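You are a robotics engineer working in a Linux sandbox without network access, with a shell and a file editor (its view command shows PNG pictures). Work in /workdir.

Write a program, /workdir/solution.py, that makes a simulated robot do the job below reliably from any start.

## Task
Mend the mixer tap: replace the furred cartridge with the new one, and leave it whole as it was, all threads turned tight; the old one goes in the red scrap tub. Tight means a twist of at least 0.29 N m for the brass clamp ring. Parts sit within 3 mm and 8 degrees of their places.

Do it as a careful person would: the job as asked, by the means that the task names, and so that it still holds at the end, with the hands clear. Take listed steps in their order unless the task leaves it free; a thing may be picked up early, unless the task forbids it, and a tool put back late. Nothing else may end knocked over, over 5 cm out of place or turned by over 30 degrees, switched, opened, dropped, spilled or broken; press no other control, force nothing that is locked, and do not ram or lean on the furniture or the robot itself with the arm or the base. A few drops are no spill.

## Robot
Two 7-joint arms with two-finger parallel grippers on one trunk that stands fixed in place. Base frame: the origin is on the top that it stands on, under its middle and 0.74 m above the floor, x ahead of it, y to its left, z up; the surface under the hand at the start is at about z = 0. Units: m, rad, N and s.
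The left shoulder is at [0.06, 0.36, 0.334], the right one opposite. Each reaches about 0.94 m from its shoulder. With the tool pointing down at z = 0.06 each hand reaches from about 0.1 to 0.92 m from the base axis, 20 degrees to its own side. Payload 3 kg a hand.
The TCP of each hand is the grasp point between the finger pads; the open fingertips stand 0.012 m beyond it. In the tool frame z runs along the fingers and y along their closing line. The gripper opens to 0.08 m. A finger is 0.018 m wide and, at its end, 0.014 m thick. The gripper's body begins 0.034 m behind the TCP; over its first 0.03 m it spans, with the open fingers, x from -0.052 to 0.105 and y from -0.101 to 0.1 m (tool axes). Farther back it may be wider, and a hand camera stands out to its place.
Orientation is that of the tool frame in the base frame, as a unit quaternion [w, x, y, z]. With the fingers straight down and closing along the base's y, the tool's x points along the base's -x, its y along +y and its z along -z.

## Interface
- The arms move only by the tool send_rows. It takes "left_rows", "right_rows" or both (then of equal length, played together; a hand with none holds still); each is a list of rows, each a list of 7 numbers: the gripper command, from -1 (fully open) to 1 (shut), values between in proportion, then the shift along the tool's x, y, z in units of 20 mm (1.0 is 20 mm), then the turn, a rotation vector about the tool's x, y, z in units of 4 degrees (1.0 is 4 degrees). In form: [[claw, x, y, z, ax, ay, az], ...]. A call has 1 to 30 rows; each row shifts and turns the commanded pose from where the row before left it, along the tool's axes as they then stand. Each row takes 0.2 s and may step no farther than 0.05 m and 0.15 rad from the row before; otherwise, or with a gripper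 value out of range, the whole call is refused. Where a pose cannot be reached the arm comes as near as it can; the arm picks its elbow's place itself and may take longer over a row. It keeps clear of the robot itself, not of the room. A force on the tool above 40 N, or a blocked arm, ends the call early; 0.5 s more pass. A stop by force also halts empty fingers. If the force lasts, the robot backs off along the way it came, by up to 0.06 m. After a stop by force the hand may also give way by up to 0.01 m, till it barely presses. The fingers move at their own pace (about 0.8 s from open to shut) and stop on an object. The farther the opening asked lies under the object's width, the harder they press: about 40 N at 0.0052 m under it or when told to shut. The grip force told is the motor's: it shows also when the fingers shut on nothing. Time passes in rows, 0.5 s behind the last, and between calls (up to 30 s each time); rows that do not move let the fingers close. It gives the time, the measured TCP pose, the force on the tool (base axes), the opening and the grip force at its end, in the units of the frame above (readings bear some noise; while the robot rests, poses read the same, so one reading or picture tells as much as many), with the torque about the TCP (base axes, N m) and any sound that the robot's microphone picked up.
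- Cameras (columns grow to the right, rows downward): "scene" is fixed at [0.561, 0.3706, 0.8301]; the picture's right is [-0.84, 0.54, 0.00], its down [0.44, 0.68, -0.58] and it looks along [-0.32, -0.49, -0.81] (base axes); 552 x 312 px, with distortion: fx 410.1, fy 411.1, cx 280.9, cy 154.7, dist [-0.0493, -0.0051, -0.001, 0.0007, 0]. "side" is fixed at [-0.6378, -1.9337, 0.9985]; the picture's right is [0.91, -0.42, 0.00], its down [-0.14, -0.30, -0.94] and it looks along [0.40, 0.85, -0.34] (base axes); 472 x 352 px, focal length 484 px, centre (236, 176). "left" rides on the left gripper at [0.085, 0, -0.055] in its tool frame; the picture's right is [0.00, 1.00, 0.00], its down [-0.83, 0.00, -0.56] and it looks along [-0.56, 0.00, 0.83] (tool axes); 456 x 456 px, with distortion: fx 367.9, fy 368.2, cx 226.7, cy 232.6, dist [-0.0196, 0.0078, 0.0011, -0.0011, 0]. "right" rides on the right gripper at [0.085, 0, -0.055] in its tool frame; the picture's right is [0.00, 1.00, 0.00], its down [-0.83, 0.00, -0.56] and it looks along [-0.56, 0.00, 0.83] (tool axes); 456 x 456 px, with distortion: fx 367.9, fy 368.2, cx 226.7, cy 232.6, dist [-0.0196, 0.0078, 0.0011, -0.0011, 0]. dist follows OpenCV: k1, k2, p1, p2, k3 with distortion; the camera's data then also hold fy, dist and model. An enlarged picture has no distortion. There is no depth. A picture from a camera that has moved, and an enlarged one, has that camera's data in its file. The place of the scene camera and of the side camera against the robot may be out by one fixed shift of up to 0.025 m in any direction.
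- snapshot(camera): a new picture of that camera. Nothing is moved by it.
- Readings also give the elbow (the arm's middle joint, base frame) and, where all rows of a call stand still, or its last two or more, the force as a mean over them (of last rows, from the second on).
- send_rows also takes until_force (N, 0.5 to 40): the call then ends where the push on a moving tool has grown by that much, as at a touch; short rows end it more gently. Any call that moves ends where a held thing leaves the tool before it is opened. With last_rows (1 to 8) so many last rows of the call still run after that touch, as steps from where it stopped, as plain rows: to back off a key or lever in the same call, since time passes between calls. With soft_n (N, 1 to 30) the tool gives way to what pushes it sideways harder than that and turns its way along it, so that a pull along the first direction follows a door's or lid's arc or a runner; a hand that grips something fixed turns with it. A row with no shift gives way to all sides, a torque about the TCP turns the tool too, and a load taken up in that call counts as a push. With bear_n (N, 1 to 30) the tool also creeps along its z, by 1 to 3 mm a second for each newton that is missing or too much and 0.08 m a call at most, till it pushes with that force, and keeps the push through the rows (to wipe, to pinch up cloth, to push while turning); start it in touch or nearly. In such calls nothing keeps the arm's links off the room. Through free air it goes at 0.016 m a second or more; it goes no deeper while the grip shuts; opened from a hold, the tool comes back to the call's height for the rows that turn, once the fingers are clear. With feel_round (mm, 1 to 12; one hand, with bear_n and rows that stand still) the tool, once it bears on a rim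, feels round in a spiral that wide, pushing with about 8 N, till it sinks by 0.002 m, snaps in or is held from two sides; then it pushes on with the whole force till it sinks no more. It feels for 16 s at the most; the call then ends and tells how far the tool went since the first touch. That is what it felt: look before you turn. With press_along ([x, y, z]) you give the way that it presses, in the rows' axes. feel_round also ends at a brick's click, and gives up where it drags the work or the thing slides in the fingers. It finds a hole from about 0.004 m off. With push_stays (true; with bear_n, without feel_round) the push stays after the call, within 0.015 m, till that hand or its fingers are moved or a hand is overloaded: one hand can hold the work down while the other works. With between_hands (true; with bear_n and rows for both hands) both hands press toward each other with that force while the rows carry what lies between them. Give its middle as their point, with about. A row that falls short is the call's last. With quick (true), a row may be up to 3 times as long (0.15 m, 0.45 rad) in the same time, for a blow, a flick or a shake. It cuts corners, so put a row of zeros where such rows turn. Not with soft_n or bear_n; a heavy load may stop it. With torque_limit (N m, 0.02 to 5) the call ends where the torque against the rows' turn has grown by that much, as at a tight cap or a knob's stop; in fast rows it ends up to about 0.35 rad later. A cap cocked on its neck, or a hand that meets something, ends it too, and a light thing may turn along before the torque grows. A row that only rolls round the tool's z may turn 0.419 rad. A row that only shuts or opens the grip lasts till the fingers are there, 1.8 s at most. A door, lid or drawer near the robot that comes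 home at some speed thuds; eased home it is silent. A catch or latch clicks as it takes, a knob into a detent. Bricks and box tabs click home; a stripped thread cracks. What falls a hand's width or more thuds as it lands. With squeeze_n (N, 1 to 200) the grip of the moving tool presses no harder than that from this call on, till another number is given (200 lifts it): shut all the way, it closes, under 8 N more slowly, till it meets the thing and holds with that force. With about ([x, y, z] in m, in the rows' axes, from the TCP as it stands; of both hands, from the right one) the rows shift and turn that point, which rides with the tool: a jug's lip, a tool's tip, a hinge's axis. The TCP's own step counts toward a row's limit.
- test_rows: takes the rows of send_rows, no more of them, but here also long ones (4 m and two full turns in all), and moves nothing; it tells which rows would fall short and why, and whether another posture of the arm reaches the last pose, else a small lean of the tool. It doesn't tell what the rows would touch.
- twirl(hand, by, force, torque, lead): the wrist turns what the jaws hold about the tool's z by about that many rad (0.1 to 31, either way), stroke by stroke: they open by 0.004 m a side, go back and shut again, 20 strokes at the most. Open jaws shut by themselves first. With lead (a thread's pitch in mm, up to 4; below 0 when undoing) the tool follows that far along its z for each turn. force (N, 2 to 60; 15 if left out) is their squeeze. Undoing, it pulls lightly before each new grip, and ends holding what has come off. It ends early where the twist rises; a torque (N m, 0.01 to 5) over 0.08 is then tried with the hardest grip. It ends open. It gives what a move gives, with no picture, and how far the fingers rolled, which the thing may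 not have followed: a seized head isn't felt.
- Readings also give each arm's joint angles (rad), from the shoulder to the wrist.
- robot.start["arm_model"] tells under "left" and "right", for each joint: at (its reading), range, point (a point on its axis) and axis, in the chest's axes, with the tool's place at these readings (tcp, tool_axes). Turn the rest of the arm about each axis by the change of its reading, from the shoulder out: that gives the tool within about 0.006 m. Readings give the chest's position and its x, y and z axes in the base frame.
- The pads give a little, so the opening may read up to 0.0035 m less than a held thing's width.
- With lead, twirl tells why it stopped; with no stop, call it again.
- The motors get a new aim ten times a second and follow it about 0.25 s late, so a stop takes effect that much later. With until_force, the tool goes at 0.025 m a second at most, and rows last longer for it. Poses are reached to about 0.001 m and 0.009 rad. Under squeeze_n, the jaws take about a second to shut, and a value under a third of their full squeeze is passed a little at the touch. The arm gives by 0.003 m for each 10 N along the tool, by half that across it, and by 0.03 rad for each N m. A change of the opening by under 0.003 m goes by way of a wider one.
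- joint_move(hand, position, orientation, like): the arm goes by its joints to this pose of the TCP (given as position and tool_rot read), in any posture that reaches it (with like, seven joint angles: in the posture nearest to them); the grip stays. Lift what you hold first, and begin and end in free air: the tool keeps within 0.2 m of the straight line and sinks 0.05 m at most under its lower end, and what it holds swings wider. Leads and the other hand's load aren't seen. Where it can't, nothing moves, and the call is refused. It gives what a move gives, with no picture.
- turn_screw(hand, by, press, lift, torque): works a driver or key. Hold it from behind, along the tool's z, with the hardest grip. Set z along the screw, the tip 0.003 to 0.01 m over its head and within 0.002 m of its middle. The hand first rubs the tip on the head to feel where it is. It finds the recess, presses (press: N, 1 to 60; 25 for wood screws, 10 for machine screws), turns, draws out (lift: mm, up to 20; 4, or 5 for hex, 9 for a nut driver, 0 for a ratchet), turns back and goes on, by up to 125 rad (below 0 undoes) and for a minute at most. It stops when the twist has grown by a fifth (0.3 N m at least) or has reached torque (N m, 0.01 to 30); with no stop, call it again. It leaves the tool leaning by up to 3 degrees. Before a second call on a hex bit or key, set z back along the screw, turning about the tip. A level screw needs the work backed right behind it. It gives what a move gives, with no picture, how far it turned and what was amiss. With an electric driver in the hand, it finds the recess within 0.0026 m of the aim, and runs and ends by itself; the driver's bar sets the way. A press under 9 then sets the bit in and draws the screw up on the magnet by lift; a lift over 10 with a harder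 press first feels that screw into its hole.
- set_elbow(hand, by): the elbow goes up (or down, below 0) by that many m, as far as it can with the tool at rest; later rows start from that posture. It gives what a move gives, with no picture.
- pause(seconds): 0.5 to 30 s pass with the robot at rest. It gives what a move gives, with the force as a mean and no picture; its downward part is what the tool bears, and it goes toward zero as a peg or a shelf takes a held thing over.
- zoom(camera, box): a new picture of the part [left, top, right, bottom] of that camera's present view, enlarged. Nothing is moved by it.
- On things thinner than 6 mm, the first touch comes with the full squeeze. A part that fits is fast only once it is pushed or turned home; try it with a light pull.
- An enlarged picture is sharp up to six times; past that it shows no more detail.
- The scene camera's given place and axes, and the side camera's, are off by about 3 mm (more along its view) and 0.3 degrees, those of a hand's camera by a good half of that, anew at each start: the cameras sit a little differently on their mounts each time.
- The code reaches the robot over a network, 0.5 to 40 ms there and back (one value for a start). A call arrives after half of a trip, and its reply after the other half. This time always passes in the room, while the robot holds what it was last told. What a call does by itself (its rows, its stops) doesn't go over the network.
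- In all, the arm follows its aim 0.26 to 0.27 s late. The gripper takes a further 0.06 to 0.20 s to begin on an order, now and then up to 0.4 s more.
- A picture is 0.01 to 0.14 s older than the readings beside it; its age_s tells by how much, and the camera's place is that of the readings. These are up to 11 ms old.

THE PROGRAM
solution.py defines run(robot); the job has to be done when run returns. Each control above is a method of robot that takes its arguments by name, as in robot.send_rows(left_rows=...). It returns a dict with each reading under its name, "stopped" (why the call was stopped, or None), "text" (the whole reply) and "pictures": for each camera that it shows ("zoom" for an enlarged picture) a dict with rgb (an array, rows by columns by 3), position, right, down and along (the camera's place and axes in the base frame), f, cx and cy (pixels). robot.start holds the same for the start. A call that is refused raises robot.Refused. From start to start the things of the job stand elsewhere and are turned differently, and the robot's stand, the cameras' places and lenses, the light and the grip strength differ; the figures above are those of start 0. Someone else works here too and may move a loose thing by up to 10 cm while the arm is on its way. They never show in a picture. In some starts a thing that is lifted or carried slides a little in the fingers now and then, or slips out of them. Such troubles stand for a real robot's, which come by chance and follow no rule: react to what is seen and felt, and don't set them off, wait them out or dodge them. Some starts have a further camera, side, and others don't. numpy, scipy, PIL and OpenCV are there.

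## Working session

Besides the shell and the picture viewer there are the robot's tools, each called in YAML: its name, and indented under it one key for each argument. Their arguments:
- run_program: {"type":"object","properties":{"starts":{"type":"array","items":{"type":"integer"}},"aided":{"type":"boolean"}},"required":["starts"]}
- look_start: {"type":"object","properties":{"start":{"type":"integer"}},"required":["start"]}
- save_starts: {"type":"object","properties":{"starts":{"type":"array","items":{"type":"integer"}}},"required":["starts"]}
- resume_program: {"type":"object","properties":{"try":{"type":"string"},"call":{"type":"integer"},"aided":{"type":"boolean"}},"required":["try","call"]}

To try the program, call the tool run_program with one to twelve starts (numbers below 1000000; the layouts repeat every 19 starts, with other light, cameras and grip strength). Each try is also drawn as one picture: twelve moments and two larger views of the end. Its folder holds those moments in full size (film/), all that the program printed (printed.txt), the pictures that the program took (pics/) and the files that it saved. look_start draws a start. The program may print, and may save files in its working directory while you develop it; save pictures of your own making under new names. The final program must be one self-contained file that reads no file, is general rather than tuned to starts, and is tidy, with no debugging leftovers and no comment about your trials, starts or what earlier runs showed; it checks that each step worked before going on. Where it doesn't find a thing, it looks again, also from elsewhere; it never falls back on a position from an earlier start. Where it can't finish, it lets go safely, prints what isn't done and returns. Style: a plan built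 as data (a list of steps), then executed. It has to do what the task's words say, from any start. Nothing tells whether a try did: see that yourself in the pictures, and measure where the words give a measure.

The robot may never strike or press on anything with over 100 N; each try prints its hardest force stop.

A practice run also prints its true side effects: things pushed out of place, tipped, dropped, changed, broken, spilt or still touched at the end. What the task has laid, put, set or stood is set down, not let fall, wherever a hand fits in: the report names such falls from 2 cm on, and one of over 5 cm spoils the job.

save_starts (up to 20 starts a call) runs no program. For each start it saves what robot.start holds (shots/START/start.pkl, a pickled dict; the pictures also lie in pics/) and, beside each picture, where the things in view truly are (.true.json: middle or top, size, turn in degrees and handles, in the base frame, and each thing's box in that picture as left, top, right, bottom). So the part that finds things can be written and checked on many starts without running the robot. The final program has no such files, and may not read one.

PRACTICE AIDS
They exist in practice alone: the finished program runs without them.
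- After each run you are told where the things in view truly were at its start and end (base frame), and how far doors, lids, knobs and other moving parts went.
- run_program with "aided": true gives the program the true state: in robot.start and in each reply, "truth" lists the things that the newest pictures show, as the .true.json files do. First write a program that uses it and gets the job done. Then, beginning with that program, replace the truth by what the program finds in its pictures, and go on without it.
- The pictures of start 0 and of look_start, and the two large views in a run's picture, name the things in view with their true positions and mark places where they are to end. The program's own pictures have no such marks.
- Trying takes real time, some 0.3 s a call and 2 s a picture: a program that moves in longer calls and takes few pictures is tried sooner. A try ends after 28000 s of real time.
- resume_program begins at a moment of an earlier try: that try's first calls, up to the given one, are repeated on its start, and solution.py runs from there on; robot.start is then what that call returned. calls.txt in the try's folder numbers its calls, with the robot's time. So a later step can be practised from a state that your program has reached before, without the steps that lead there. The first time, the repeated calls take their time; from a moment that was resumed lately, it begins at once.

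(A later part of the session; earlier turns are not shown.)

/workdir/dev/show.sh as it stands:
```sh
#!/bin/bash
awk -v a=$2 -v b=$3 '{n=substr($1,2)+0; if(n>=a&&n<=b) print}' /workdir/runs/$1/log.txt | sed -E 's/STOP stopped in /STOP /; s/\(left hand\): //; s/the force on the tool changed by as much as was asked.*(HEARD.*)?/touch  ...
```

```bash
cd /workdir && grep -n "## tighten" runs/034_start4/log.txt; dev/show.sh 034_start4 440 590 200 | grep -v test: | sed -E 's/\[ 0\.0[01][0-9 .-]*\] \[/[/; s/F \[[^]]*\]//; s/ -?0\.[0-9]* +-?0\.[0-9]* *\]/]/; s/send //; s/gap //' | cut -c1-90 | awk '{printf "%s | ", $0; if(NR%3==0) print ""}'; grep -h "tightened" runs/0[23]*/printed.txt | sort | uniq -c
```

```text
405:[434 486s] ## tighten the brass clamp ring
[440 492s] 4 {'until_force': 4} [-65.4]  T -0.01 0.0672  | [441 492s] 1 [-65.4]  T 0.0 0.0672  | [442 494s] 1 fingers [-65.3]  T 0.01 0.048 ('gf', 29.6)  | 
[443 495s] 1 fingers [-65.5]  T -0.02 0.0589  | [444 496s] 3 [-10.9]  T -0.01 0.0589  | [445 497s] 1 [-11.4]  T -0.02 0.0589  | 
[446 499s] 1 fingers [-11.3]  T -0.05 0.047 ('gf', 29.9)  | [447 501s] 10 {'torque_limit': 0.2} [-119.3]  T 0.03 0.047  | [448 503s] 1 fingers [-119.3]  T -0.03 0.0591  | 
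[449 504s] 6 [-10.9]  T 0.01 0.0591 q[ 1. 0.5 0.7 2.2 -0.5 0.7 1.8]  | [450 505s] 1 [-11.4]  T -0.01 0.0591  | [451 506s] 1 [-11.4]  T 0.0 0.0591  | 
[452 506s] 1 [-11.1]  T 0.04 0.0591  | [453 507s] 1 [-11.1]  T 0.0 0.0591  | [454 509s] 1 fingers [-11.]  T 0.02 0.0483 ('gf', 30.6)  | 
[455 512s] 10 {'torque_limit': 0.2} [-119.1]  T -0.07 0.0483  | [456 514s] 1 fingers [-119.1]  T -0.04 0.0592  | [457 516s] 6 [-10.3]  T 0.01 0.0592 q[ 1. 0.5 0.7 2.2 -0.5 0.7 1.8]  | 
[458 516s] 1 [-10.8]  T -0.02 0.0592  | [459 518s] 1 fingers [-10.8]  T -0.04 0.0479 ('gf', 29.8)  | [460 520s] 10 {'torque_limit': 0.2} [-119.2]  T -0.02 0.0479  | 
[461 521s] 1 fingers [-119.2]  T 0.01 0.0589  | [462 523s] 6 [-10.4]  T 0.04 0.0589 q[ 1. 0.5 0.7 2.2 -0.5 0.7 1.8]  | [463 524s] 1 [-10.9]  T -0.01 0.0589  | 
[464 525s] 1 fingers [-10.9]  T -0.01 0.0473 ('gf', 29.3)  | [465 528s] 10 {'torque_limit': 0.2} [-119.1]  T 0.04 0.0474  | [466 529s] 1 fingers [-119.1]  T 0.03 0.0595  | 
[467 530s] 6 [-10.7]  T 0.04 0.0595 q[ 1. 0.5 0.7 2.2 -0.5 0.7 1.8]  | [468 531s] 1 [-11.]  T -0.03 0.0595  | [469 533s] 1 fingers [-11.]  T 0.01 0.0483 ('gf', 29.7)  | 
[470 535s] 10 {'torque_limit': 0.2} [-119.1]  T -0.05 0.0483  | [471 536s] 1 fingers [-119.]  T -0.03 0.0592  | [472 538s] 6 [-10.6]  T -0.03 0.0592 q[ 1. 0.5 0.7 2.2 -0.5 0.7 1.8]  | 
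[473 538s] 1 [-11.]  T 0.04 0.0592  | [474 539s] 1 [-10.9]  T -0.03 0.0592  | [475 541s] 1 fingers [-11.]  T 0.02 0.0474 ('gf', 29.5)  | 
[476 543s] 10 {'torque_limit': 0.2} [-119.3]  T 0.01 0.047  | [477 544s] 1 fingers [-119.2]  T 0.0 0.059  | [478 546s] 6 [-10.8]  T -0.04 0.059 q[ 1. 0.5 0.7 2.2 -0.5 0.7 1.8]  | 
[479 547s] 1 [-11.1]  T -0.01 0.059  | [480 548s] 1 fingers [-11.]  T 0.01 0.048 ('gf', 30.1)  | [481 551s] 10 {'torque_limit': 0.2} [-119.3]  T -0.01 0.048  | 
[482 552s] 1 fingers [-119.5]  T -0.02 0.0592  | [483 554s] 6 [-10.7]  T 0.01 0.0592 q[ 1. 0.5 0.7 2.2 -0.5 0.7 1.8]  | [484 555s] 1 [-11.1]  T -0.02 0.0592  | 
[485 556s] 1 [-11.3]  T 0.01 0.0592  | [486 557s] 1 fingers [-11.3]  T -0.02 0.0479 ('gf', 30.1)  | [487 560s] 10 {'torque_limit': 0.2} [-119.2]  T 0.02 0.048  | 
[488 562s] 1 fingers [-119.1]  T 0.01 0.0589  | [489 564s] 6 [-11.]  T -0.03 0.0589 q[ 1. 0.5 0.7 2.2 -0.5 0.7 1.8]  | [490 565s] 1 [-11.]  T -0.04 0.0589  | 
[491 566s] 1 [-11.]  T 0.03 0.0589  | [492 567s] 1 fingers [-10.9]  T -0.01 0.0478 ('gf', 29.5)  | [493 569s] 10 {'torque_limit': 0.2} [-119.1]  T -0.04 0.0476  | 
[494 570s] 1 fingers [-119.1]  T 0.0 0.0586  | [495 572s] 6 [-10.9]  T -0.01 0.0586 q[ 1. 0.5 0.7 2.2 -0.5 0.7 1.8]  | [496 573s] 1 [-11.4]  T 0.01 0.0586  | 
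[497 574s] 1 fingers [-11.4]  T 0.04 0.0485 ('gf', 29.8)  | [498 577s] 10 {'torque_limit': 0.2} [-119.3]  T 0.06 0.0485  | [499 578s] 1 fingers [-118.9]  T 0.03 0.0596  | 
[500 580s] 6 [-10.8]  T -0.02 0.0596 q[ 1. 0.5 0.7 2.2 -0.5 0.7 1.8]  | [501 580s] 1 [-11.4]  T 0.01 0.0596  | [502 582s] 1 fingers [-11.4]  T -0.06 0.0473 ('gf', 30.1)  | 
[503 583s] 10 {'torque_limit': 0.2} [-21.1]  T 0.07 0.0473 STOP row 3 the torque grew by t | [504 584s] 1 fingers [-21.1]  T -0.01 0.0593  | [505 584s] 1 [-11.]  T 0.04 0.0593  | 
[506 585s] 1 [-11.3]  T 0.01 0.0593  | [507 586s] 1 [-11.3]  T 0.03 0.0593  | [508 587s] 1 fingers [-10.9]  T -0.14 0.0483 ('gf', 29.9)  | 
[509 588s] 1 [-12.1]  T 0.21 0.0483  | [510 589s] 1 [-13.3]  T 0.23 0.0482  | [511 590s] 1 [-15.1]  T 0.2 0.0482  | 
[512 590s] 1 [-16.6]  T 0.22 0.0481  | [513 591s] 1 [-18.1]  T 0.15 0.0479  | [514 592s] 1 [-19.7]  T 0.07 0.0478  | 
[515 592s] 1 [-21.1]  T 0.05 0.0472  | [516 593s] 1 [-22.8]  T 0.06 0.0471  | [517 594s] 1 [-24.]  T 0.3 0.0471  | 
[518 595s] 1 [-25.3]  T 0.37 0.0471  | [519 596s] 1 [-26.8]  T 0.41 0.0471  | [520 596s] 1 [-27.1]  T 0.37 0.0471  | 
[521 598s] 1 [-27.3]  T 0.08 0.0471  | [522 598s] 1 [-27.3]  T 0.0 0.0471  | [523 599s] 1 [-27.4]  T 0.12 0.0471  | 
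[524 600s] 1 [-28.1]  T 0.32 0.0471  | [525 600s] 1 [-29.5]  T 0.54 0.0471  | [526 601s] 1 [-29.8]  T 0.38 0.0471  | 
[527 602s] 1 [-29.9]  T 0.12 0.0471  | [528 603s] 1 [-30.]  T 0.09 0.0471  | [529 603s] 1 [-30.]  T 0.14 0.0471  | 
[530 604s] 1 [-31.]  T 0.65 0.0471  | [531 605s] 1 [-31.3]  T 0.46 0.0471  | [532 606s] 1 [-31.5]  T 0.23 0.0471  | 
[533 606s] 1 [-31.5]  T 0.2 0.0471  | [534 607s] 1 [-31.6]  T 0.4 0.0471  | [535 608s] 1 [-31.6]  T 0.36 0.047  | 
[536 608s] 1 [-31.6]  T 0.32 0.047  | [537 609s] 1 [-31.6]  T 0.35 0.047  | [538 610s] 1 [-31.6]  T 0.25 0.047  | 
[539 611s] 1 [-31.6]  T 0.12 0.047  | [540 611s] 1 [-31.6]  T 0.14 0.047  | [541 612s] 1 [-32.]  T 0.64 0.0473  | 
[542 613s] 1 [-32.5]  T 0.32 0.0473  | [543 614s] 1 [-32.6]  T 0.54 0.0473  | [544 614s] 1 [-32.7]  T 0.45 0.0473  | 
[545 615s] 1 [-32.7]  T 0.41 0.0473  | [546 616s] 1 [-32.8]  T 0.16 0.0473  | [547 616s] 1 [-32.8]  T 0.16 0.0473  | 
[548 617s] 1 [-32.8]  T 0.23 0.0473  | [549 618s] 1 [-32.8]  T 0.41 0.0473  | [550 619s] 1 [-32.8]  T 0.24 0.0473  | 
[551 619s] 1 [-32.8]  T 0.27 0.0473  | [552 620s] 1 [-33.7]  T 0.67 0.0474  | [553 621s] 1 [-34.]  T 0.56 0.0475  | 
[554 622s] 1 [-34.2]  T 0.42 0.0475  | [555 622s] 1 [-34.2]  T 0.4 0.0475  | [556 623s] 1 [-34.2]  T 0.3 0.0475  | 
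[557 624s] 1 [-34.2]  T 0.28 0.0475  | [558 625s] 1 [-34.2]  T 0.18 0.0475  | [559 625s] 1 [-34.2]  T 0.14 0.0475  | 
[560 626s] 1 [-34.2]  T 0.29 0.0475  | [561 627s] 1 [-34.2]  T 0.27 0.0475  | [562 628s] 1 [-34.2]  T 0.37 0.0475  | 
[563 628s] 1 [-35.]  T 0.76 0.0473  | [564 629s] 1 [-35.5]  T 0.55 0.0473  | [565 630s] 1 [-35.7]  T 0.32 0.0473  | 
[566 630s] 1 [-35.7]  T 0.26 0.0473  | [567 631s] 1 [-35.9]  T 0.17 0.0473  | [568 632s] 1 [-35.9]  T 0.43 0.0473  | 
[569 633s] 1 [-35.9]  T 0.39 0.0473  | [570 633s] 1 [-35.9]  T 0.13 0.0473  | [571 634s] 1 [-35.9]  T 0.45 0.0473  | 
[572 635s] 1 [-35.9]  T 0.2 0.0473  | [573 636s] 1 [-35.9]  T 0.25 0.0473  | [574 636s] 1 [-36.7]  T 0.66 0.0477  | 
[575 637s] 1 [-37.1]  T 0.34 0.0476  | [576 638s] 1 [-37.2]  T 0.33 0.0476  | [577 638s] 1 [-37.3]  T 0.35 0.0476  | 
[578 639s] 1 [-37.3]  T 0.51 0.0476  | [579 640s] 1 [-37.4]  T 0.28 0.0476  | [580 641s] 1 [-37.4]  T 0.29 0.0476  | 
[581 641s] 1 [-37.4]  T 0.41 0.0476  | [582 642s] 1 [-37.4]  T 0.41 0.0476  | [583 643s] 1 [-37.4]  T 0.39 0.0476  | 
[584 644s] 1 [-37.4]  T 0.24 0.0476  | [585 644s] 1 [-38.1]  T 0.73 0.0477  | [586 645s] 1 [-38.6]  T 0.44 0.0477  | 
[587 646s] 1 [-38.8]  T 0.52 0.0477  | [588 646s] 1 [-38.9]  T 0.17 0.0477  | [589 647s] 1 [-39.]  T 0.32 0.0477  | 
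[590 648s] 1 [-39.]  T 0.06 0.0477  |       3   tightened to 0.38 N m
     10   tightened to 0.39 N m
      8   tightened to 0.40 N m
      2   tightened to 0.41 N m
      4   tightened to 0.42 N m
      4   tightened to 0.43 N m
      2   tightened to 0.44 N m
      1   tightened to 0.47 N m
```

```bash
cd /workdir && for r in 033_start4 034_start23 034_start35 034_start41 033_start31; do echo == $r; n=$(grep "tightened" runs/$r/log.txt | sed -E 's/^\[([0-9]+) .*/\1/'); dev/show.sh $r $((n-42)) $n 200 | grep -v test: | sed -E 's/\[ ?0\.[0-9 .-]*\] \[/[/; s/F \[[^]]*\]//; s/ -?0\.[0-9]* +-?0\.[0-9]* *\]/]/; s/send //; s/gap //; s/^\[[0-9]* [0-9]*s\]//; s/q\[.*//' | cut -c1-60 | awk '{printf "%s|", $0} END {print ""}' | sed 's/  */ /g'; done
```

```text
== 033_start4
 1 [-40.3] T 0.3 0.0484 | 1 [-40.6] T 0.26 0.0482 | 1 [-40.7] T 0.19 0.0482 | 1 [-40.7] T -0.02 0.0482 | 1 [-41.5] T 0.37 0.0482 | 1 [-41.8] T 0.25 0.0482 | 1 [-41.9] T 0.24 0.0482 | 1 [-42.1] T 0.03 0.0482 | 1 [-42.1] T -0.04 0.0482 | 1 [-42.9] T 0.4 0.0482 | 1 [-43.4] T 0.4 0.0482 | 1 [-43.5] T 0.26 0.0482 | 1 [-43.7] T 0.15 0.0482 | 1 [-43.7] T 0.1 0.0482 | 1 [-44.6] T 0.4 0.0482 | 1 [-44.9] T 0.17 0.0481 | 1 [-45.] T 0.24 0.0481 | 1 [-45.2] T 0.25 0.0481 | 1 [-45.3] T 0.03 0.0481 | 1 [-46.2] T 0.3 0.0481 | 1 [-47.6] T 0.26 0.048 | 1 [-49.5] T 0.19 0.0481 | 1 [-50.8] T 0.24 0.0479 | 1 [-52.5] T 0.1 0.0475 | 1 [-54.] T 0.07 0.0471 | 1 [-55.5] T -0.05 0.0474 | 1 [-57.] T 0.25 0.0471 | 1 [-57.8] T 0.57 0.0471 | 1 [-58.2] T 0.28 0.047 | 1 [-58.4] T 0.12 0.047 | 1 [-58.4] T 0.1 0.047 | 1 [-58.6] T 0.06 0.047 | 1 [-59.] T 0.63 0.0474 | 1 [-59.3] T 0.35 0.0474 | 1 [-59.3] T 0.46 0.0474 | 1 [-59.5] T 0.45 0.0474 | 1 [-59.6] T 0.55 0.0474 | 1 [-59.6] T 0.43 0.0474 | 1 [-59.6] T 0.52 0.0474 | 1 [-59.7] T 0.43 0.0474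 | 1 [-59.7] T 0.17 0.0474 | 1 [-59.7] T 0.31 0.0474 | 1 [-59.7] T 0.18 0.0474 | ## tightened to 0.39 N m|
== 034_start23
 1 [-27.1] T 0.26 0.048 | 1 [-27.1] T 0.12 0.048 | 1 [-27.1] T 0.16 0.048 | 1 [-27.1] T 0.04 0.048 | 1 [-27.8] T 0.6 0.048 | 1 [-28.1] T 0.62 0.0481 | 1 [-28.5] T 0.42 0.0481 | 1 [-28.7] T 0.17 0.0481 | 1 [-28.8] T 0.05 0.0481 | 1 [-28.8] T 0.18 0.0481 | 1 [-28.8] T 0.15 0.0481 | 1 [-28.9] T 0.0 0.0481 | 1 [-29.4] T 0.46 0.0481 | 1 [-29.8] T 0.27 0.0481 | 1 [-30.] T 0.22 0.0481 | 1 [-30.1] T 0.1 0.0481 | 1 [-30.3] T -0.02 0.0481 | 1 [-31.1] T 0.48 0.0481 | 1 [-31.5] T 0.26 0.0481 | 1 [-31.7] T 0.06 0.0481 | 1 [-31.8] T 0.21 0.0481 | 1 [-31.9] T 0.08 0.0481 | 1 [-33.1] T 0.26 0.0481 | 1 [-34.6] T 0.15 0.0484 | 1 [-35.6] T 0.28 0.0484 | 1 [-37.4] T 0.21 0.048 | 1 [-39.3] T 0.11 0.0477 | 1 [-40.6] T 0.08 0.0476 | 1 [-42.5] T 0.03 0.0473 | 1 [-43.8] T -0.04 0.0473 | 1 [-44.9] T 0.15 0.0468 | 1 [-46.] T 0.47 0.0468 | 1 [-46.9] T 0.84 0.0468 | 1 [-47.5] T 0.32 0.0468 | 1 [-47.6] T 0.27 0.0468 | 1 [-47.9] T 0.6 0.0468 | 1 [-48.] T 0.53 0.0468 | 1 [-48.] T 0.54 0.0468 | 1 [-48.2] T 0.58 0.0468 | 1 [-48.2] T 0.44 0.0468 | 1 [-48.2] T 0.48 0.0468 | 1 [-48.2] T 0.21 0.0468 | 1 [-48.2] T 0.07 0.0468 | ## tightened to 0.40 N m|
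== 034_start35
 1 [10.] T 0.12 0.0471 | 1 [10.] T 0.24 0.0471 | 1 [10.] T 0.04 0.0471 | 1 [9.4] T 0.57 0.0471 | 1 [9.1] T 0.32 0.0471 | 1 [8.9] T 0.28 0.0471 | 1 [8.8] T 0.28 0.0471 | 1 [8.8] T 0.26 0.0471 | 1 [8.7] T 0.28 0.0471 | 1 [8.7] T 0.06 0.0471 | 1 [7.8] T 0.68 0.0471 | 1 [7.5] T 0.41 0.0471 | 1 [7.3] T 0.26 0.0471 | 1 [7.3] T 0.49 0.0471 | 1 [7.2] T 0.15 0.0471 | 1 [7.2] T 0.45 0.0471 | 1 [7.2] T 0.09 0.0471 | 1 [7.1] T 0.31 0.0471 | 1 [7.1] T 0.26 0.0471 | 1 [7.1] T 0.45 0.0471 | 1 [7.1] T 0.11 0.0471 | 1 [6.3] T 0.7 0.0471 | 1 [6.] T 0.48 0.0471 | 1 [5.8] T 0.45 0.0471 | 1 [5.7] T 0.35 0.0471 | 1 [5.6] T 0.55 0.0471 | 1 [5.6] T 0.21 0.0471 | 1 [5.6] T 0.46 0.0471 | 1 [5.6] T 0.28 0.0471 | 1 [5.6] T 0.24 0.0471 | 1 [5.6] T 0.31 0.0471 | 1 [5.5] T 0.2 0.0471 | 1 [5.2] T 0.72 0.0469 | 1 [4.8] T 0.59 0.0469 | 1 [4.7] T 0.6 0.0469 | 1 [4.5] T 0.44 0.0469 | 1 [4.5] T 0.42 0.0469 | 1 [4.4] T 0.39 0.0469 | 1 [4.4] T 0.24 0.0469 | 1 [4.4] T 0.44 0.0469 | 1 [4.4] T 0.26 0.0469 | 1 [4.4] T 0.46 0.0469 | 1 [4.4] T 0.42 0.0469 | ## tightened to 0.43 N m|
== 034_start41
 1 [-7.9] T 0.37 0.0483 | 1 [-7.9] T 0.22 0.0483 | 1 [-8.] T -0.02 0.0483 | 1 [-8.8] T 0.44 0.0484 | 1 [-9.1] T 0.07 0.0484 | 1 [-9.3] T -0.09 0.0484 | 1 [-9.4] T 0.1 0.0484 | 1 [-9.5] T 0.16 0.0484 | 1 [-10.3] T 0.34 0.0483 | 1 [-10.7] T 0.02 0.0482 | 1 [-10.9] T -0.06 0.0482 | 1 [-11.] T 0.03 0.0482 | 1 [-11.] T 0.1 0.0482 | 1 [-12.] T 0.34 0.0482 | 1 [-14.] T 0.19 0.0481 | 1 [-15.2] T 0.24 0.048 | 1 [-16.8] T 0.19 0.0478 | 1 [-18.4] T 0.2 0.0475 | 1 [-19.9] T 0.09 0.0475 | 1 [-21.6] T 0.01 0.0476 | 1 [-22.6] T 0.26 0.0472 | 1 [-23.5] T 0.63 0.0472 | 1 [-23.9] T 0.39 0.0464 | 1 [-24.] T 0.12 0.0464 | 1 [-24.1] T 0.36 0.0464 | 1 [-24.2] T 0.49 0.0464 | 1 [-24.2] T 0.27 0.0464 | 1 [-24.2] T 0.27 0.0464 | 1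 [-24.2] T 0.37 0.0464 | 1 [-24.2] T 0.26 0.0464 | 1 [-24.2] T 0.16 0.0464 | 1 [-24.2] T -0.06 0.0464 | 1 [-24.6] T 0.73 0.0464 | 1 [-24.8] T 0.47 0.0464 | 1 [-25.1] T 0.78 0.0464 | 1 [-25.2] T 0.72 0.0464 | 1 [-25.3] T 0.55 0.0464 | 1 [-25.4] T 0.08 0.0464 | 1 [-25.4] T 0.59 0.0464 | 1 [-25.5] T 0.18 0.0464 | 1 [-25.5] T 0.3 0.0464 | 1 [-25.5] T 0.12 0.0464 | 1 [-25.7] T 0.21 0.0464 | ## tightened to 0.40 N m|
== 033_start31
 1 [-9.3] T 0.01 0.0484 | 1 [-10.4] T 0.47 0.0485 | 1 [-10.7] T 0.13 0.0485 | 1 [-10.9] T 0.2 0.0484 | 1 [-11.] T 0.32 0.0484 | 1 [-11.1] T 0.08 0.0484 | 1 [-11.9] T 0.35 0.0482 | 1 [-12.2] T 0.27 0.0482 | 1 [-12.3] T 0.16 0.0483 | 1 [-12.4] T 0.09 0.0483 | 1 [-12.5] T -0.12 0.0483 | 1 [-13.3] T 0.34 0.0483 | 1 [-14.9] T 0.38 0.0483 | 1 [-16.7] T 0.29 0.0482 | 1 [-18.1] T 0.26 0.0482 | 1 [-19.6] T 0.21 0.0476 | 1 [-21.2] T 0.09 0.0476 | 1 [-23.1] T 0.08 0.0475 | 1 [-24.5] T 0.04 0.0474 | 1 [-25.8] T 0.05 0.0469 | 1 [-26.6] T 0.61 0.0469 | 1 [-27.7] T 0.87 0.0469 | 1 [-28.1] T 0.78 0.047 | 1 [-28.2] T 0.69 0.047 | 1 [-28.4] T 0.2 0.047 | 1 [-28.5] T 0.33 0.047 | 1 [-28.5] T 0.01 0.047 | 1 [-28.5] T -0.01 0.047 | 1 [-28.6] T 0.05 0.047 | 1 [-28.6] T 0.15 0.047 | 1 [-28.6] T 0.33 0.047 | 1 [-28.6] T 0.31 0.047 | 1 [-29.3] T 0.76 0.0473 | 1 [-29.5] T 0.73 0.0473 | 1 [-29.7] T 0.69 0.0473 | 1 [-29.8] T 0.28 0.0473 | 1 [-29.9] T 0.39 0.0473 | 1 [-30.] T 0.2 0.0473 | 1 [-30.] T 0.46 0.0473 | 1 [-30.] T 0.42 0.0473 | 1 [-30.] T 0.39 0.0473 | 1 [-30.] T 0.34 0.0473 | 1 [-30.] T 0.46 0.0473 | ## tightened to 0.44 N m|
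```

```bash
cd /workdir && n=$(grep -m1 "## take off the lever" runs/034_start23/log.txt | sed -E 's/^\[([0-9]+) .*/\1/'); grep adjust_tap runs/034_start23/log.txt; dev/show.sh 034_start23 $n $((n+75)) 200 | grep -v test: | head -42
```

```text
[38 31s] adjust_tap 3 (array([ 0.0102, -0.2001, -0.0007,  0.1137]), array([ 0.0002,  0.0014, -0.0027,  0.0004,  0.0011,  0.0003]))
[38 31s] send 24 [ 0.1177 -0.155 0.2709] [165.3 5.7 -0. ] F [-0.3, -0.2, 0.1] T 0.0 gap 0.08 q[-0. 0.9 1.7 2.2 -1. 1.3 -1.2] 
[38 31s] adjust_tap 3 (array([ 0.0102, -0.2001, -0.0007, 0.1137]), array([ 0.0002, 0.0014, -0.0027, 0.0004, 0.0011, 0.0003]))
[38 31s] ## take off the lever
[39 32s] send 1 fingers [ 0.118 -0.1549 0.2708] [165.3 5.7 0.1] F [0.09, -0.14, 0.13] T 0.01 gap 0.0621 
[50 39s] send 30 [ 0.2388 -0.0978 0.1986] [-22.5 0.2 -0.2] F [-0.3, -0.5, -0.9] T 0.0 gap 0.0621 q[-0.3 0.4 1.5 2.4 -0.6 0.8 1.2] 
[51 42s] send 11 [ 0.0069 -0.1964 0.1982] [0.2 0.2 0.1] F [0.8, 0.2, -1.1] T 0.0 gap 0.0621 q[ 0.7 0.4 1. 2.2 -0.4 0.8 2. ] 
[52 42s] send 1 [ 0.0066 -0.1966 0.1888] [0.1 0.2 0. ] F [-0.9, -0.7, 0.3] T 0.01 gap 0.0621 
[53 43s] send 1 [ 0.0098 -0.1989 0.19 ] [ 0.1 0.2 -0.1] F [0.4, 0.0, -0.1] T 0.0 gap 0.0621 
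[54 44s] send 1 [ 0.0096 -0.1988 0.19 ] [ 0.1 0.2 -0.1] F [1.0, -0.7, -0.6] T 0.0 gap 0.0621 
[55 45s] send 1 [ 0.0096 -0.1988 0.19 ] [ 0.1 0.2 -0.1] F [0.0, 0.0, 0.5] T 0.03 gap 0.0621 
[56 45s] send 1 [ 0.0096 -0.1988 0.19 ] [ 0.1 0.2 -0.1] F [0.0, -0.1, 0.1] T 0.0 gap 0.0621 
[57 46s] send 8 {'until_force': 4} [ 0.0096 -0.1988 0.19 ] [ 0.1 0.2 -0.1] F [0.6, 0.9, 0.0] T 0.02 gap 0.0621 
[57 46s] ## the fingers did not get round the lever
[58 47s] send 1 fingers [ 0.0096 -0.1988 0.19 ] [ 0.1 0.2 -0.1] F [-0.28, -0.25, 0.25] T 0.06 gap 0.0737 
[60 48s] send 2 {'until_force': 20} [ 0.0098 -0.1982 0.2 ] [0.1 0.2 0. ] F [0.3, -0.6, -0.1] T 0.03 gap 0.0737 
[61 49s] send 1 fingers [ 0.0099 -0.1982 0.1999] [ 0.1 0.2 -0.1] F [-0.04, -0.04, 0.01] T -0.01 gap 0.062 
[75 50s] send 2 [ 0.0109 -0.2001 0.1998] [-8.8 -0.2 0.4] F [0.1, 0.1, 0.7] T 0.03 gap 0.062 
[76 51s] send 1 [ 0.0107 -0.2006 0.1894] [-8.6 -0.1 0.2] F [0.4, 0.3, 0.6] T 0.02 gap 0.062 
[77 52s] send 8 {'until_force': 4} [ 0.0106 -0.2004 0.1796] [-8.6 -0.1 0.2] F [0.5, 0.0, -0.4] T -0.03 gap 0.062 
[77 52s] ## the fingers did not get round the lever
[78 53s] send 1 fingers [ 0.0106 -0.2004 0.1795] [-8.6 -0.1 0.2] F [-0.02, 0.24, -0.07] T 0.0 gap 0.074 
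[80 55s] send 5 {'until_force': 20} [ 0.0101 -0.2 0.2007] [-8.6 -0.1 0.2] F [-0.7, -0.5, 0.2] T -0.05 gap 0.074 
[81 56s] send 1 fingers [ 0.0101 -0.2 0.2006] [-8.6 -0.1 0.2] F [0.28, 0.22, 0.17] T 0.03 gap 0.0621 
[97 63s] send 30 [0.271 0.0201 0.2006] [-152.9 0. -0.1] F [0.2, -0.2, 0.1] T -0.02 gap 0.0621 q[ 0.7 -0.2 0.3 2.7 0.1 0.7 -1.7] 
[98 66s] send 15 [ 0.0109 -0.1991 0.2021] [171.2 0.1 -0.4] F [0.1, -0.8, 0.6] T 0.0 gap 0.0621 q[ 1.1 0.2 0.6 2.2 -0.2 0.8 -1.5] 
[99 67s] send 1 [ 0.0114 -0.2002 0.1921] [171.2 0.1 -0.1] F [0.5, 0.3, -0.2] T -0.01 gap 0.0621 
[100 68s] send 1 [ 0.0098 -0.2 0.1905] [171.2 0.1 -0.1] F [0.3, 0.0, -0.6] T 0.03 gap 0.0621 
[101 69s] send 8 {'until_force': 4} [ 0.0099 -0.1993 0.1793] [171.2 0.1 -0.1] F [-0.7, -0.3, 0.3] T -0.02 gap 0.0621 
[101 69s] ## the fingers did not get round the lever
[102 70s] send 1 fingers [ 0.0099 -0.1993 0.1792] [171.6 0.1 -0.1] F [0.26, 0.02, -0.02] T -0.02 gap 0.0742 
[104 72s] send 5 {'until_force': 20} [ 0.0095 -0.2 0.1991] [171.7 0.1 -0.1] F [0.0, -0.8, -0.2] T 0.0 gap 0.0742 
[105 73s] send 1 fingers [ 0.0095 -0.2 0.1991] [171.2 0.1 -0.1] F [0.07, -0.02, -0.26] T 0.01 gap 0.0621 
```

```bash
cd /workdir && grep -E "^\[(3[5-9]|4[0-9]|5[01]|6[2-9]|7[0-5]) " runs/034_start23/log.txt | cut -c1-190; dev/show.sh 034_start23 105 135 200 | grep -v test: | head -14; for r in runs/0[23]*_start{1,4,6,20,23,25,39,42,2,8,11,21,27,30,40}; do [ -f $r/log.txt ] && echo $r $(grep -m1 "window" $r/log.txt | sed 's/np.float64//g' | cut -c1-80) $(grep -m1 -B1 "HEARD pop" $r/log.txt | head -1 | sed -E 's/.*\] \[([^]]*)\] F.*/\1/'); done 2>/dev/null
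```

```text
[36 26s]    test: fall short: row 8, 9, 10, 11, 12, 13, 14, 15 (row 8: the arm would meet the other arm; short by 0.003 m and 0.052 rad; another pos
[38 31s]      send 24  [ 0.1177 -0.155   0.2709] [165.3   5.7  -0. ] F [-0.3, -0.2, 0.1] T 0.0 gap 0.08    q[-0.   0.9  1.7  2.2 -1.   1.3 -1.2] 
[38 31s] adjust_tap 3 (array([ 0.0102, -0.2001, -0.0007,  0.1137]), array([ 0.0002,  0.0014, -0.0027,  0.0004,  0.0011,  0.0003]))
[38 31s] ## take off the lever
[39 32s]      send 1 {'squeeze_n': 200} [ 0.118  -0.1549  0.2708] [165.3   5.7   0.1] F [0.09, -0.14, 0.13] T 0.01 gap 0.0621     
[40 32s]    test: fall short: row 1, 2, 3 (row 1: the arm would meet the other arm; short by 0.024 m and 0.052 rad; no clear posture reaches the las
[41 32s]    test: fall short: row 24, 25 (row 24: the arm would meet the other arm; short by 0.009 m and 0.0 rad; no clear posture reaches the last 
[42 32s]    test: fall short: row 25, 26, 28, 29 (row 25: the arm would meet the other arm; short by 0.006 m and 0.0 rad; no clear posture reaches t
[43 32s]    test: fall short: row 1, 2, 3, 4, 5, 6, 7, 8, 21, 22 (row 1: the arm would meet the other arm; short by 0.026 m and 0.017 rad; no clear 
[44 32s]    test: fall short: row 1, 2, 3 (row 1: the arm would meet the other arm; short by 0.024 m and 0.087 rad; no clear posture reaches the las
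[45 32s]    test: fall short: row 27, 28, 30 (row 27: the arm would meet the other arm; short by 0.023 m and 0.0 rad; no clear posture reaches the l
[46 32s]    test: fall short: row 29 (row 29: the arm would meet the other arm; short by 0.0 m and 0.052 rad; no clear posture reaches the last pose
[47 32s]    test: fall short: row 1, 2, 3, 4, 5, 6, 7 (row 1: the arm would meet the other arm; short by 0.03 m and 0.017 rad; no clear posture reac
[48 32s]    test: fall short: row 1, 2, 3, 4, 5, 6, 7, 8, 9, 10, 11, 12, 13, 14, 15, 16, 17, 18, 19, 20, 21, 22, 23, 24, 25, 26, 27, 28, 29, 30 (row
[50 39s]      send 30  [ 0.2388 -0.0978  0.1986] [-22.5   0.2  -0.2] F [-0.3, -0.5, -0.9] T 0.0 gap 0.0621    q[-0.3  0.4  1.5  2.4 -0.6  0.8  1.2] 
[51 42s]      send 11  [ 0.0069 -0.1964  0.1982] [0.2 0.2 0.1] F [0.8, 0.2, -1.1] T 0.0 gap 0.0621    q[ 0.7  0.4  1.   2.2 -0.4  0.8  2. ] 
[62 49s]    test: fall short: row 27 (row 27: the arm would meet the other arm; short by 0.041 m and 0.0 rad; no clear posture reaches the last pose
[63 49s]    test: fall short: row 27, 28, 29, 30 (row 27: the arm would meet the other arm; short by 0.073 m and 0.0 rad; no clear posture reaches t
[64 49s]    test: fall short: row 28, 29, 30 (row 28: the arm would meet the other arm; short by 0.032 m and 0.0 rad; no clear posture reaches the l
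[65 49s]    test: fall short: row 1, 2, 3, 4, 5, 6, 7, 8, 9, 10, 11, 12, 13, 14, 15, 16, 17, 18, 19, 25, 26, 27, 28, 29, 30 (row 1: the arm would me
[66 49s]    test: fall short: row 26, 27, 28 (row 26: the arm would meet the other arm; short by 0.041 m and 0.0 rad; no clear posture reaches the l
[67 49s]    test: fall short: row 26, 27, 28, 29 (row 26: the arm would meet the other arm; short by 0.062 m and 0.0 rad; no clear posture reaches t
[68 49s]    test: fall short: row 28, 29, 30 (row 28: the arm would meet the other arm; short by 0.032 m and 0.0 rad; no clear posture reaches the l
[69 49s]    test: fall short: row 1, 2, 3, 4, 5, 6, 7, 8, 9, 10, 11, 12, 13, 14, 15, 16, 17, 18, 19, 25, 26, 27, 28, 29, 30 (row 1: the arm would me
[70 49s]    test: fall short: row 27 (row 27: the arm would meet the other arm; short by 0.041 m and 0.0 rad; no clear posture reaches the last pose
[71 49s]    test: fall short: row 26, 27, 28 (row 26: the arm would meet the other arm; short by 0.041 m and 0.0 rad; no clear posture reaches the l
[72 49s]    test: fall short: row 28, 29, 30 (row 28: the arm would meet the other arm; short by 0.037 m and 0.0 rad; no clear posture reaches the l
[73 49s]    test: fall short: row 1, 2, 3, 4, 5, 6, 7, 8, 9, 10, 11, 12, 13, 14, 15, 16, 17, 18, 19, 20, 26, 27, 28, 29, 30 (row 1: the arm would me
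[75 50s]      send 2  [ 0.0109 -0.2001  0.1998] [-8.8 -0.2  0.4] F [0.1, 0.1, 0.7] T 0.03 gap 0.062     
[105 73s] send 1 fingers [ 0.0095 -0.2 0.1991] [171.2 0.1 -0.1] F [0.07, -0.02, -0.26] T 0.01 gap 0.0621 
[123 78s] send 23 [ 0.0099 -0.2002 0.1986] [-17. 0.2 -0.4] F [0.1, -0.3, 0.7] T -0.05 gap 0.0621 q[ 1.3 0.2 0.3 2.2 -0.1 0.8 1.4] 
[124 79s] send 1 [ 0.0091 -0.1995 0.1893] [-17.2 0.2 -0.4] F [-0.3, 0.5, -0.3] T -0.04 gap 0.0621 
[125 80s] send 1 [ 0.0103 -0.1997 0.1903] [-17.2 -0.1 0. ] F [-0.1, 0.5, -0.4] T -0.01 gap 0.0621 
[126 82s] send 8 {'until_force': 4} [ 0.0102 -0.2006 0.1539] [-17.2 -0.1 0. ] F [-0.6, -0.4, 0.0] T 0.01 gap 0.0621 
[127 82s] send 1 [ 0.0102 -0.2003 0.1529] [-17.2 -0.1 0. ] F [-0.9, 1.0, 0.1] T 0.01 gap 0.0621 
[128 84s] send 1 fingers [ 0.0103 -0.2 0.1528] [-17.2 -0.1 0.1] F [0.02, 0.24, 0.32] T 0.01 gap 0.0417 ('gf', 42.9) 
[129 87s] send 10 {'until_force': 25} [ 0.0103 -0.2002 0.1734] [-17.2 -0.1 0. ] F [-1.1, 0.3, -1.1] T -0.02 gap 0.0417 HEARD pop 
[130 88s] send 3 [ 0.0106 -0.2006 0.1845] [-17.2 -0.1 0.1] F [-0.2, 0.5, -0.6] T 0.0 gap 0.0417 
[131 89s] send 2 [ 0.0104 -0.2005 0.1995] [-17.2 -0.1 0.1] F [-0.9, 0.2, -0.3] T 0.01 gap 0.0417 
[134 95s] send 20 [ 0.2804 -0.2216 0.1488] [-59. 0.2 0. ] F [-0.9, 0.4, -1.1] T 0.0 gap 0.0417 q[ 1. 0.5 0.2 1.9 -0.2 0.8 0.3] 
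[135 97s] send 4 [ 0.2803 -0.2207 0.0752] [-59. 0.1 -0.1] F [-0.3, 0.3, -0.4] T 0.03 gap 0.0417 
runs/020_start1
runs/025_start1 [161 153s] window ((-99.02153820247929), (-31.02153820247929)) -30.1 -0.1 0.3
runs/027_start1 [197 190s] window ((-99.04003868462273), (-31.04003868462273)) -29.9 -0.1 0.1
runs/021_start4 [148 145s] window ((-119.14212226371095), (-11.142122263710945)) -15.2 0.2 -0.
runs/022_start4 [148 146s] window ((-119.13646054608833), (-6.13646054608833)) -15.1 -0.1 0.2
runs/024_start4
runs/026_start4
runs/029_start4 [716 197s] window ((-119.12631157066882), (-6.126311570668818)) -15.2 0.1 0.2
runs/030_start4 -8.4 0. 0.2
runs/033_start4 [213 202s] window ((-119.12508323084786), (-11.125083230847864)) -8.4 0.1 -0.
runs/034_start4 [208 195s] window ((-119.11929141228428), (-11.119291412284284)) -8.6 0.1 -0.1
runs/021_start6 [167 127s] window ((-99.02731455560846), (-31.027314555608456)) -30.2 0.1 -0.
runs/022_start20 [148 131s] window ((-99.12419447406037), (-31.124194474060374)) -30.4 0.3 0.2
runs/022_start23 [140 148s] window ((-119.10876141843448), (-11.108761418434483)) -14.9 -0.1 0.2
runs/029_start23 [143 140s] window ((-119.09045076768746), (-11.090450767687457)) -14.9 -0. -0.2
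runs/030_start23 -8.5 0. 0.1
runs/034_start23 [204 189s] window ((-139.0718867435846), (-11.0718867435846)) -17.2 -0.1 0.1
runs/022_start25 [172 139s] window ((-94.04381868231947), (-31.04381868231947)) -30. 0.1 0.1
runs/029_start39 [156 136s] window ((-99.0496990854349), (-31.049699085434895)) -29.9 0. 0.
runs/030_start39 -35. -0. 0.3
runs/034_start39 [164 136s] window ((-99.1248862745569), (-31.1248862745569)) -26.2 0.2 -0.1
runs/030_start42 -8.5 -0.2 -0.2
runs/034_start42 [140 157s] window ((-124.0855207273826), (-6.085520727382601)) -8.8 0.1 -0.
runs/021_start2 [105 132s] window ((-229.56210174702488), (-21.562101747024897)) -175.6 0.5 0.1
runs/021_start11 [96 121s] window ((-229.5601251252795), (-21.560125125279498)) -175.5 0.2 0.4
runs/022_start21 [103 131s] window ((-229.60189443355137), (-21.601894433551365)) -175.6 -0.2 0.1
runs/022_start27 [116 132s] window ((-229.56202009123018), (-16.562020091230167)) -175.5 -0.3 -0.1
runs/029_start30 [97 125s] window ((-229.58944916438446), (-21.58944916438446)) -175.6 -0.2 -0.2
runs/030_start30 -179.9 -0. 0.1
runs/034_start30 [108 136s] window ((-229.57931021639894), (-21.57931021639895)) -179.9 0.1 -0.2
runs/030_start40 180. 0.2 -0.1
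runs/034_start40 [111 137s] window ((-229.612575498599), (-21.612575498599)) 179.8 0. 0.
```

```bash
cd /workdir && n=$(grep -m1 "SLIP MADE new" runs/034_start42/log.txt | sed -E 's/^\[([0-9]+) .*/\1/'); dev/show.sh 034_start42 $n $((n+110)) 250 | grep -v "test:\|find_tub" | sed -E 's/F \[[^]]*\] T [-0-9.]*//; s/q\[.*//' | head -75
```

```text
[274 334s] send 1 fingers [ 0.16 -0.0603 0.32 ] [-111.8 -0.1 0.1]  gap 0.0 ('gf', 26.2) 
[274 334s] ## SLIP MADE new cartridge
[275 336s] send 4 [ 0.16 -0.0603 0.32 ] [-111.8 -0.1 0.1]  gap 0.0 
[275 336s] ## the new cartridge has left the fingers
[276 337s] send 1 fingers [ 0.16 -0.0603 0.3199] [-111.8 -0.1 0.1]  gap 0.0243 
[278 338s] send 6 [ 0.1626 -0.0713 0.3201] [-76.7 18.9 -0.1]  gap 0.0243 
[279 339s] send 2 [ 0.1629 -0.0715 0.2797] [-76.6 19. -0.1]  gap 0.0243 
[280 340s] send 2 [ 0.1629 -0.0714 0.2792] [-76.6 18.9 -0.1]  gap 0.0243 
[282 340s] recognise new cartridge at [ 0.1561 -0.1393] score 0.55 lie 1 [ 0.1571 -0.1454 0. 71.1856] was [ 0.1602 -0.0599 0. 23.6689] true [0.156, -0.15, 0.019] (array([ 0.156, -0.15 , -0.007, 71. ]), 90)
[283 343s] send 1 fingers [ 0.1629 -0.0714 0.2792] [-76.6 18.9 -0.1]  gap 0.058 
[284 344s] send 1 fingers [ 0.1629 -0.0714 0.2792] [-76.6 18.9 -0.1]  gap 0.058 
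[285 345s] send 1 fingers [ 0.1629 -0.0714 0.2792] [-76.6 18.9 -0.1]  gap 0.058 
[287 347s] send 4 [ 0.1595 -0.1349 0.2783] [-98.9 0. 0.2]  gap 0.058 
[288 348s] send 7 [ 0.1597 -0.1347 0.1069] [-98.7 -0.1 0.1]  gap 0.058 
[289 349s] send 2 [ 0.1596 -0.1348 0.107 ] [-98.7 -0.2 0.1]  gap 0.058 
[291 349s] recognise new cartridge at [ 0.1584 -0.1396] score 0.55 lie 1 [ 0.1573 -0.1463 0. 71.3523] was [ 0.1571 -0.1454 0. 71.1856] true [0.156, -0.15, 0.019] (array([ 0.156, -0.15 , -0.007, 71. ]), 90)
[292 352s] send 3 [ 0.1607 -0.1354 0.0548] [-98.8 0.1 -0.1]  gap 0.058 
[293 354s] send 8 {'until_force': 4} [ 0.1614 -0.1355 0.0201] [-98.8 0. 0. ]  gap 0.058 
[294 355s] send 1 [ 0.1607 -0.1363 0.0181] [-98.8 0. 0. ]  gap 0.058 
[295 356s] send 1 fingers [ 0.1614 -0.136 0.0181] [-98.8 0. 0. ]  gap 0.0334 ('gf', 33.3) 
[296 358s] send 3 [ 0.161 -0.1359 0.0299] [-98.8 0. 0. ]  gap 0.0334 
[297 359s] send 3 [ 0.1611 -0.1365 0.0691] [-98.8 0.2 -0. ]  gap 0.0334 
[299 368s] send 12 [0.2238 0.151 0.1487] [-103.9 0. 0. ]  gap 0.0334 
[300 369s] send 3 [0.2229 0.1506 0.0776] [-103.9 -0.1 0.1]  gap 0.0334 
[301 372s] send 11 {'until_force': 3.0} [0.2224 0.1506 0.0249] [-104. -0.1 0.1]  gap 0.0334 
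[302 374s] send 19 {'until_force': 3.0} [0.2223 0.151 0.0181] [-104. 0. 0.2]  gap 0.0334 STOP row 8 touch 
[303 375s] send 1 fingers [0.2223 0.151 0.018 ] [-104. -0.1 0.1]  gap 0.0521 
[304 376s] send 3 [0.2225 0.151 0.0298] [-104. -0.1 0.1]  gap 0.0521 
[305 378s] send 4 [0.2221 0.1507 0.0869] [-104. -0.1 0.1]  gap 0.0521 
[306 378s] send 1 fingers [0.2221 0.1507 0.0867] [-104. -0.1 0.1]  gap 0.0583 
[307 379s] send 1 fingers [0.2221 0.1507 0.0867] [-104. -0.1 0.1]  gap 0.0583 
[308 380s] send 1 fingers [0.2221 0.1507 0.0867] [-104. -0.1 0.1]  gap 0.0583 
[310 381s] send 1 [0.2225 0.1511 0.1072] [-104. -0.1 0.1]  gap 0.0583 
[311 382s] send 2 [0.2224 0.1509 0.107 ] [-104. -0.1 0.1]  gap 0.0583 
[313 382s] recognise new cartridge at [0.2225 0.1474] score 0.57 lie 1 [ 0.2203 0.1404 0. -283.2174] was [ 0.2197 0.1403 0. -283.8563] true [0.22, 0.137, 0.018] (array([ 0.22 , 0.137, -0.007, 76. ]), 90)
[314 384s] send 3 [0.223 0.1508 0.0547] [-103.5 -0.1 0.1]  gap 0.0583 
[315 386s] send 8 {'until_force': 4} [0.2234 0.1513 0.0202] [-103.4 -0.1 0.1]  gap 0.0583 
[316 387s] send 1 [0.2231 0.1513 0.0182] [-103.5 0. 0.2]  gap 0.0583 
[317 389s] send 1 fingers [0.2232 0.1512 0.0182] [-103.5 -0.1 0.1]  gap 0.0335 ('gf', 33.9) 
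[318 390s] send 3 [0.2227 0.1511 0.0299] [-103.5 0. 0.2]  gap 0.0335 
[319 391s] send 3 [0.2224 0.1506 0.068 ] [-103.5 0. 0. ]  gap 0.0335 
[321 398s] send 1 [0.2225 0.1506 0.0779] [-104. -0.2 0. ]  gap 0.0335 
[322 400s] send 11 {'until_force': 3.0} [0.2227 0.1503 0.0248] [-104. -0.1 0.1]  gap 0.0335 
[323 403s] send 19 {'until_force': 3.0} [0.223 0.1506 0.0183] [-104. -0.1 0.1]  gap 0.0335 STOP row 9 touch 
[324 404s] send 1 fingers [0.223 0.1506 0.0183] [-104. -0.1 0.1]  gap 0.0522 
[325 405s] send 3 [0.223 0.1505 0.0301] [-104. 0. 0.]  gap 0.0522 
[326 406s] send 4 [0.2232 0.1508 0.0869] [-104. -0.2 0. ]  gap 0.0522 
[327 407s] send 1 fingers [0.2232 0.1507 0.0868] [-104. -0.2 0. ]  gap 0.0584 
[328 408s] send 1 fingers [0.2232 0.1507 0.0868] [-104. -0.2 0. ]  gap 0.0584 
[329 409s] send 1 fingers [0.2232 0.1507 0.0868] [-104. -0.2 0. ]  gap 0.0584 
[331 409s] send 1 [0.2224 0.1506 0.1075] [-104. -0. -0.3]  gap 0.0584 
[332 410s] send 2 [0.2224 0.1504 0.1075] [-104. 0.1 -0.3]  gap 0.0584 
[334 410s] recognise new cartridge at [0.2219 0.1455] score 0.56 lie 1 [ 0.2206 0.1398 0. -283.6168] was [ 0.2203 0.1397 0. -283.7001] true [0.22, 0.136, 0.018] (array([ 0.22 , 0.136, -0.007, 76. ]), 90)
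[335 413s] send 3 [0.2227 0.1513 0.0552] [-103.9 0.1 -0.3]  gap 0.0584 
[336 415s] send 8 {'until_force': 4} [0.2231 0.1505 0.0195] [-103.5 0.1 -0.3]  gap 0.0584 
[337 416s] send 1 [0.2231 0.1503 0.0184] [-103.4 0.1 -0.3]  gap 0.0584 
[338 417s] send 1 fingers [0.2231 0.1503 0.0184] [-103.5 0.1 -0.3]  gap 0.0337 ('gf', 33.8) 
[339 418s] send 3 [0.2234 0.1503 0.0304] [-103.5 0.1 -0.3]  gap 0.0337 
[340 420s] send 3 [0.223 0.1513 0.0682] [-103.5 0.1 -0.3]  gap 0.0337 
[352 432s] send 28 [0.349 0.3226 0.1503] [-17.7 0.2 0.1]  gap 0.0337 
[353 433s] send 3 [0.3501 0.3238 0.0785] [-17.7 0.2 0.1]  gap 0.0337 
[354 436s] send 11 {'until_force': 3.0} [0.3497 0.3234 0.0245] [-17.7 0.2 0.1]  gap 0.0337 
[355 438s] send 19 {'until_force': 3.0} [0.3501 0.3234 0.0186] [-17.7 0.2 0.1]  gap 0.0337 STOP row 8 touch 
[356 440s] send 1 fingers [0.3488 0.3231 0.0187] [-17.7 0.2 0.1]  gap 0.0513 
[357 441s] send 3 [0.3491 0.3231 0.0302] [-17.8 0.3 -0.1]  gap 0.0513 
[358 442s] send 4 [0.349 0.3231 0.0869] [-17.8 0.4 0.1]  gap 0.0513 
[359 443s] send 1 fingers [0.349 0.3231 0.0868] [-17.8 0.4 0.1]  gap 0.0573 
[360 444s] send 1 fingers [0.3491 0.3231 0.0868] [-17.7 0.2 0.1]  gap 0.0573 
[361 444s] send 1 fingers [0.3491 0.3231 0.0868] [-17.7 0.2 0.1]  gap 0.0573 
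[363 445s] send 1 [0.3489 0.3234 0.1068] [-17.7 -0.1 -0.2]  gap 0.0573 
[364 446s] send 2 [0.349 0.3234 0.1066] [-17.7 -0.1 -0.2]  gap 0.0573 
[366 446s] recognise new cartridge at [0.3511 0.3238] score 0.55 lie 1 [ 0.3603 0.3207 0. 161.6287] was [ 0.3603 0.3202 0. 162.1509] true [0.364, 0.32, 0.018] (array([ 0.364, 0.32 , -0.007, -198. ]), 90)
[367 448s] send 3 [0.3494 0.3237 0.0545] [-18.3 -0.1 -0.1]  gap 0.0573 
[368 451s] send 8 {'until_force': 4} [0.3489 0.3243 0.02 ] [-18.3 -0.1 -0.1]  gap 0.0573 
[369 451s] send 1 [0.3486 0.3241 0.0184] [-18.3 -0.1 -0.1]  gap 0.0573 
```

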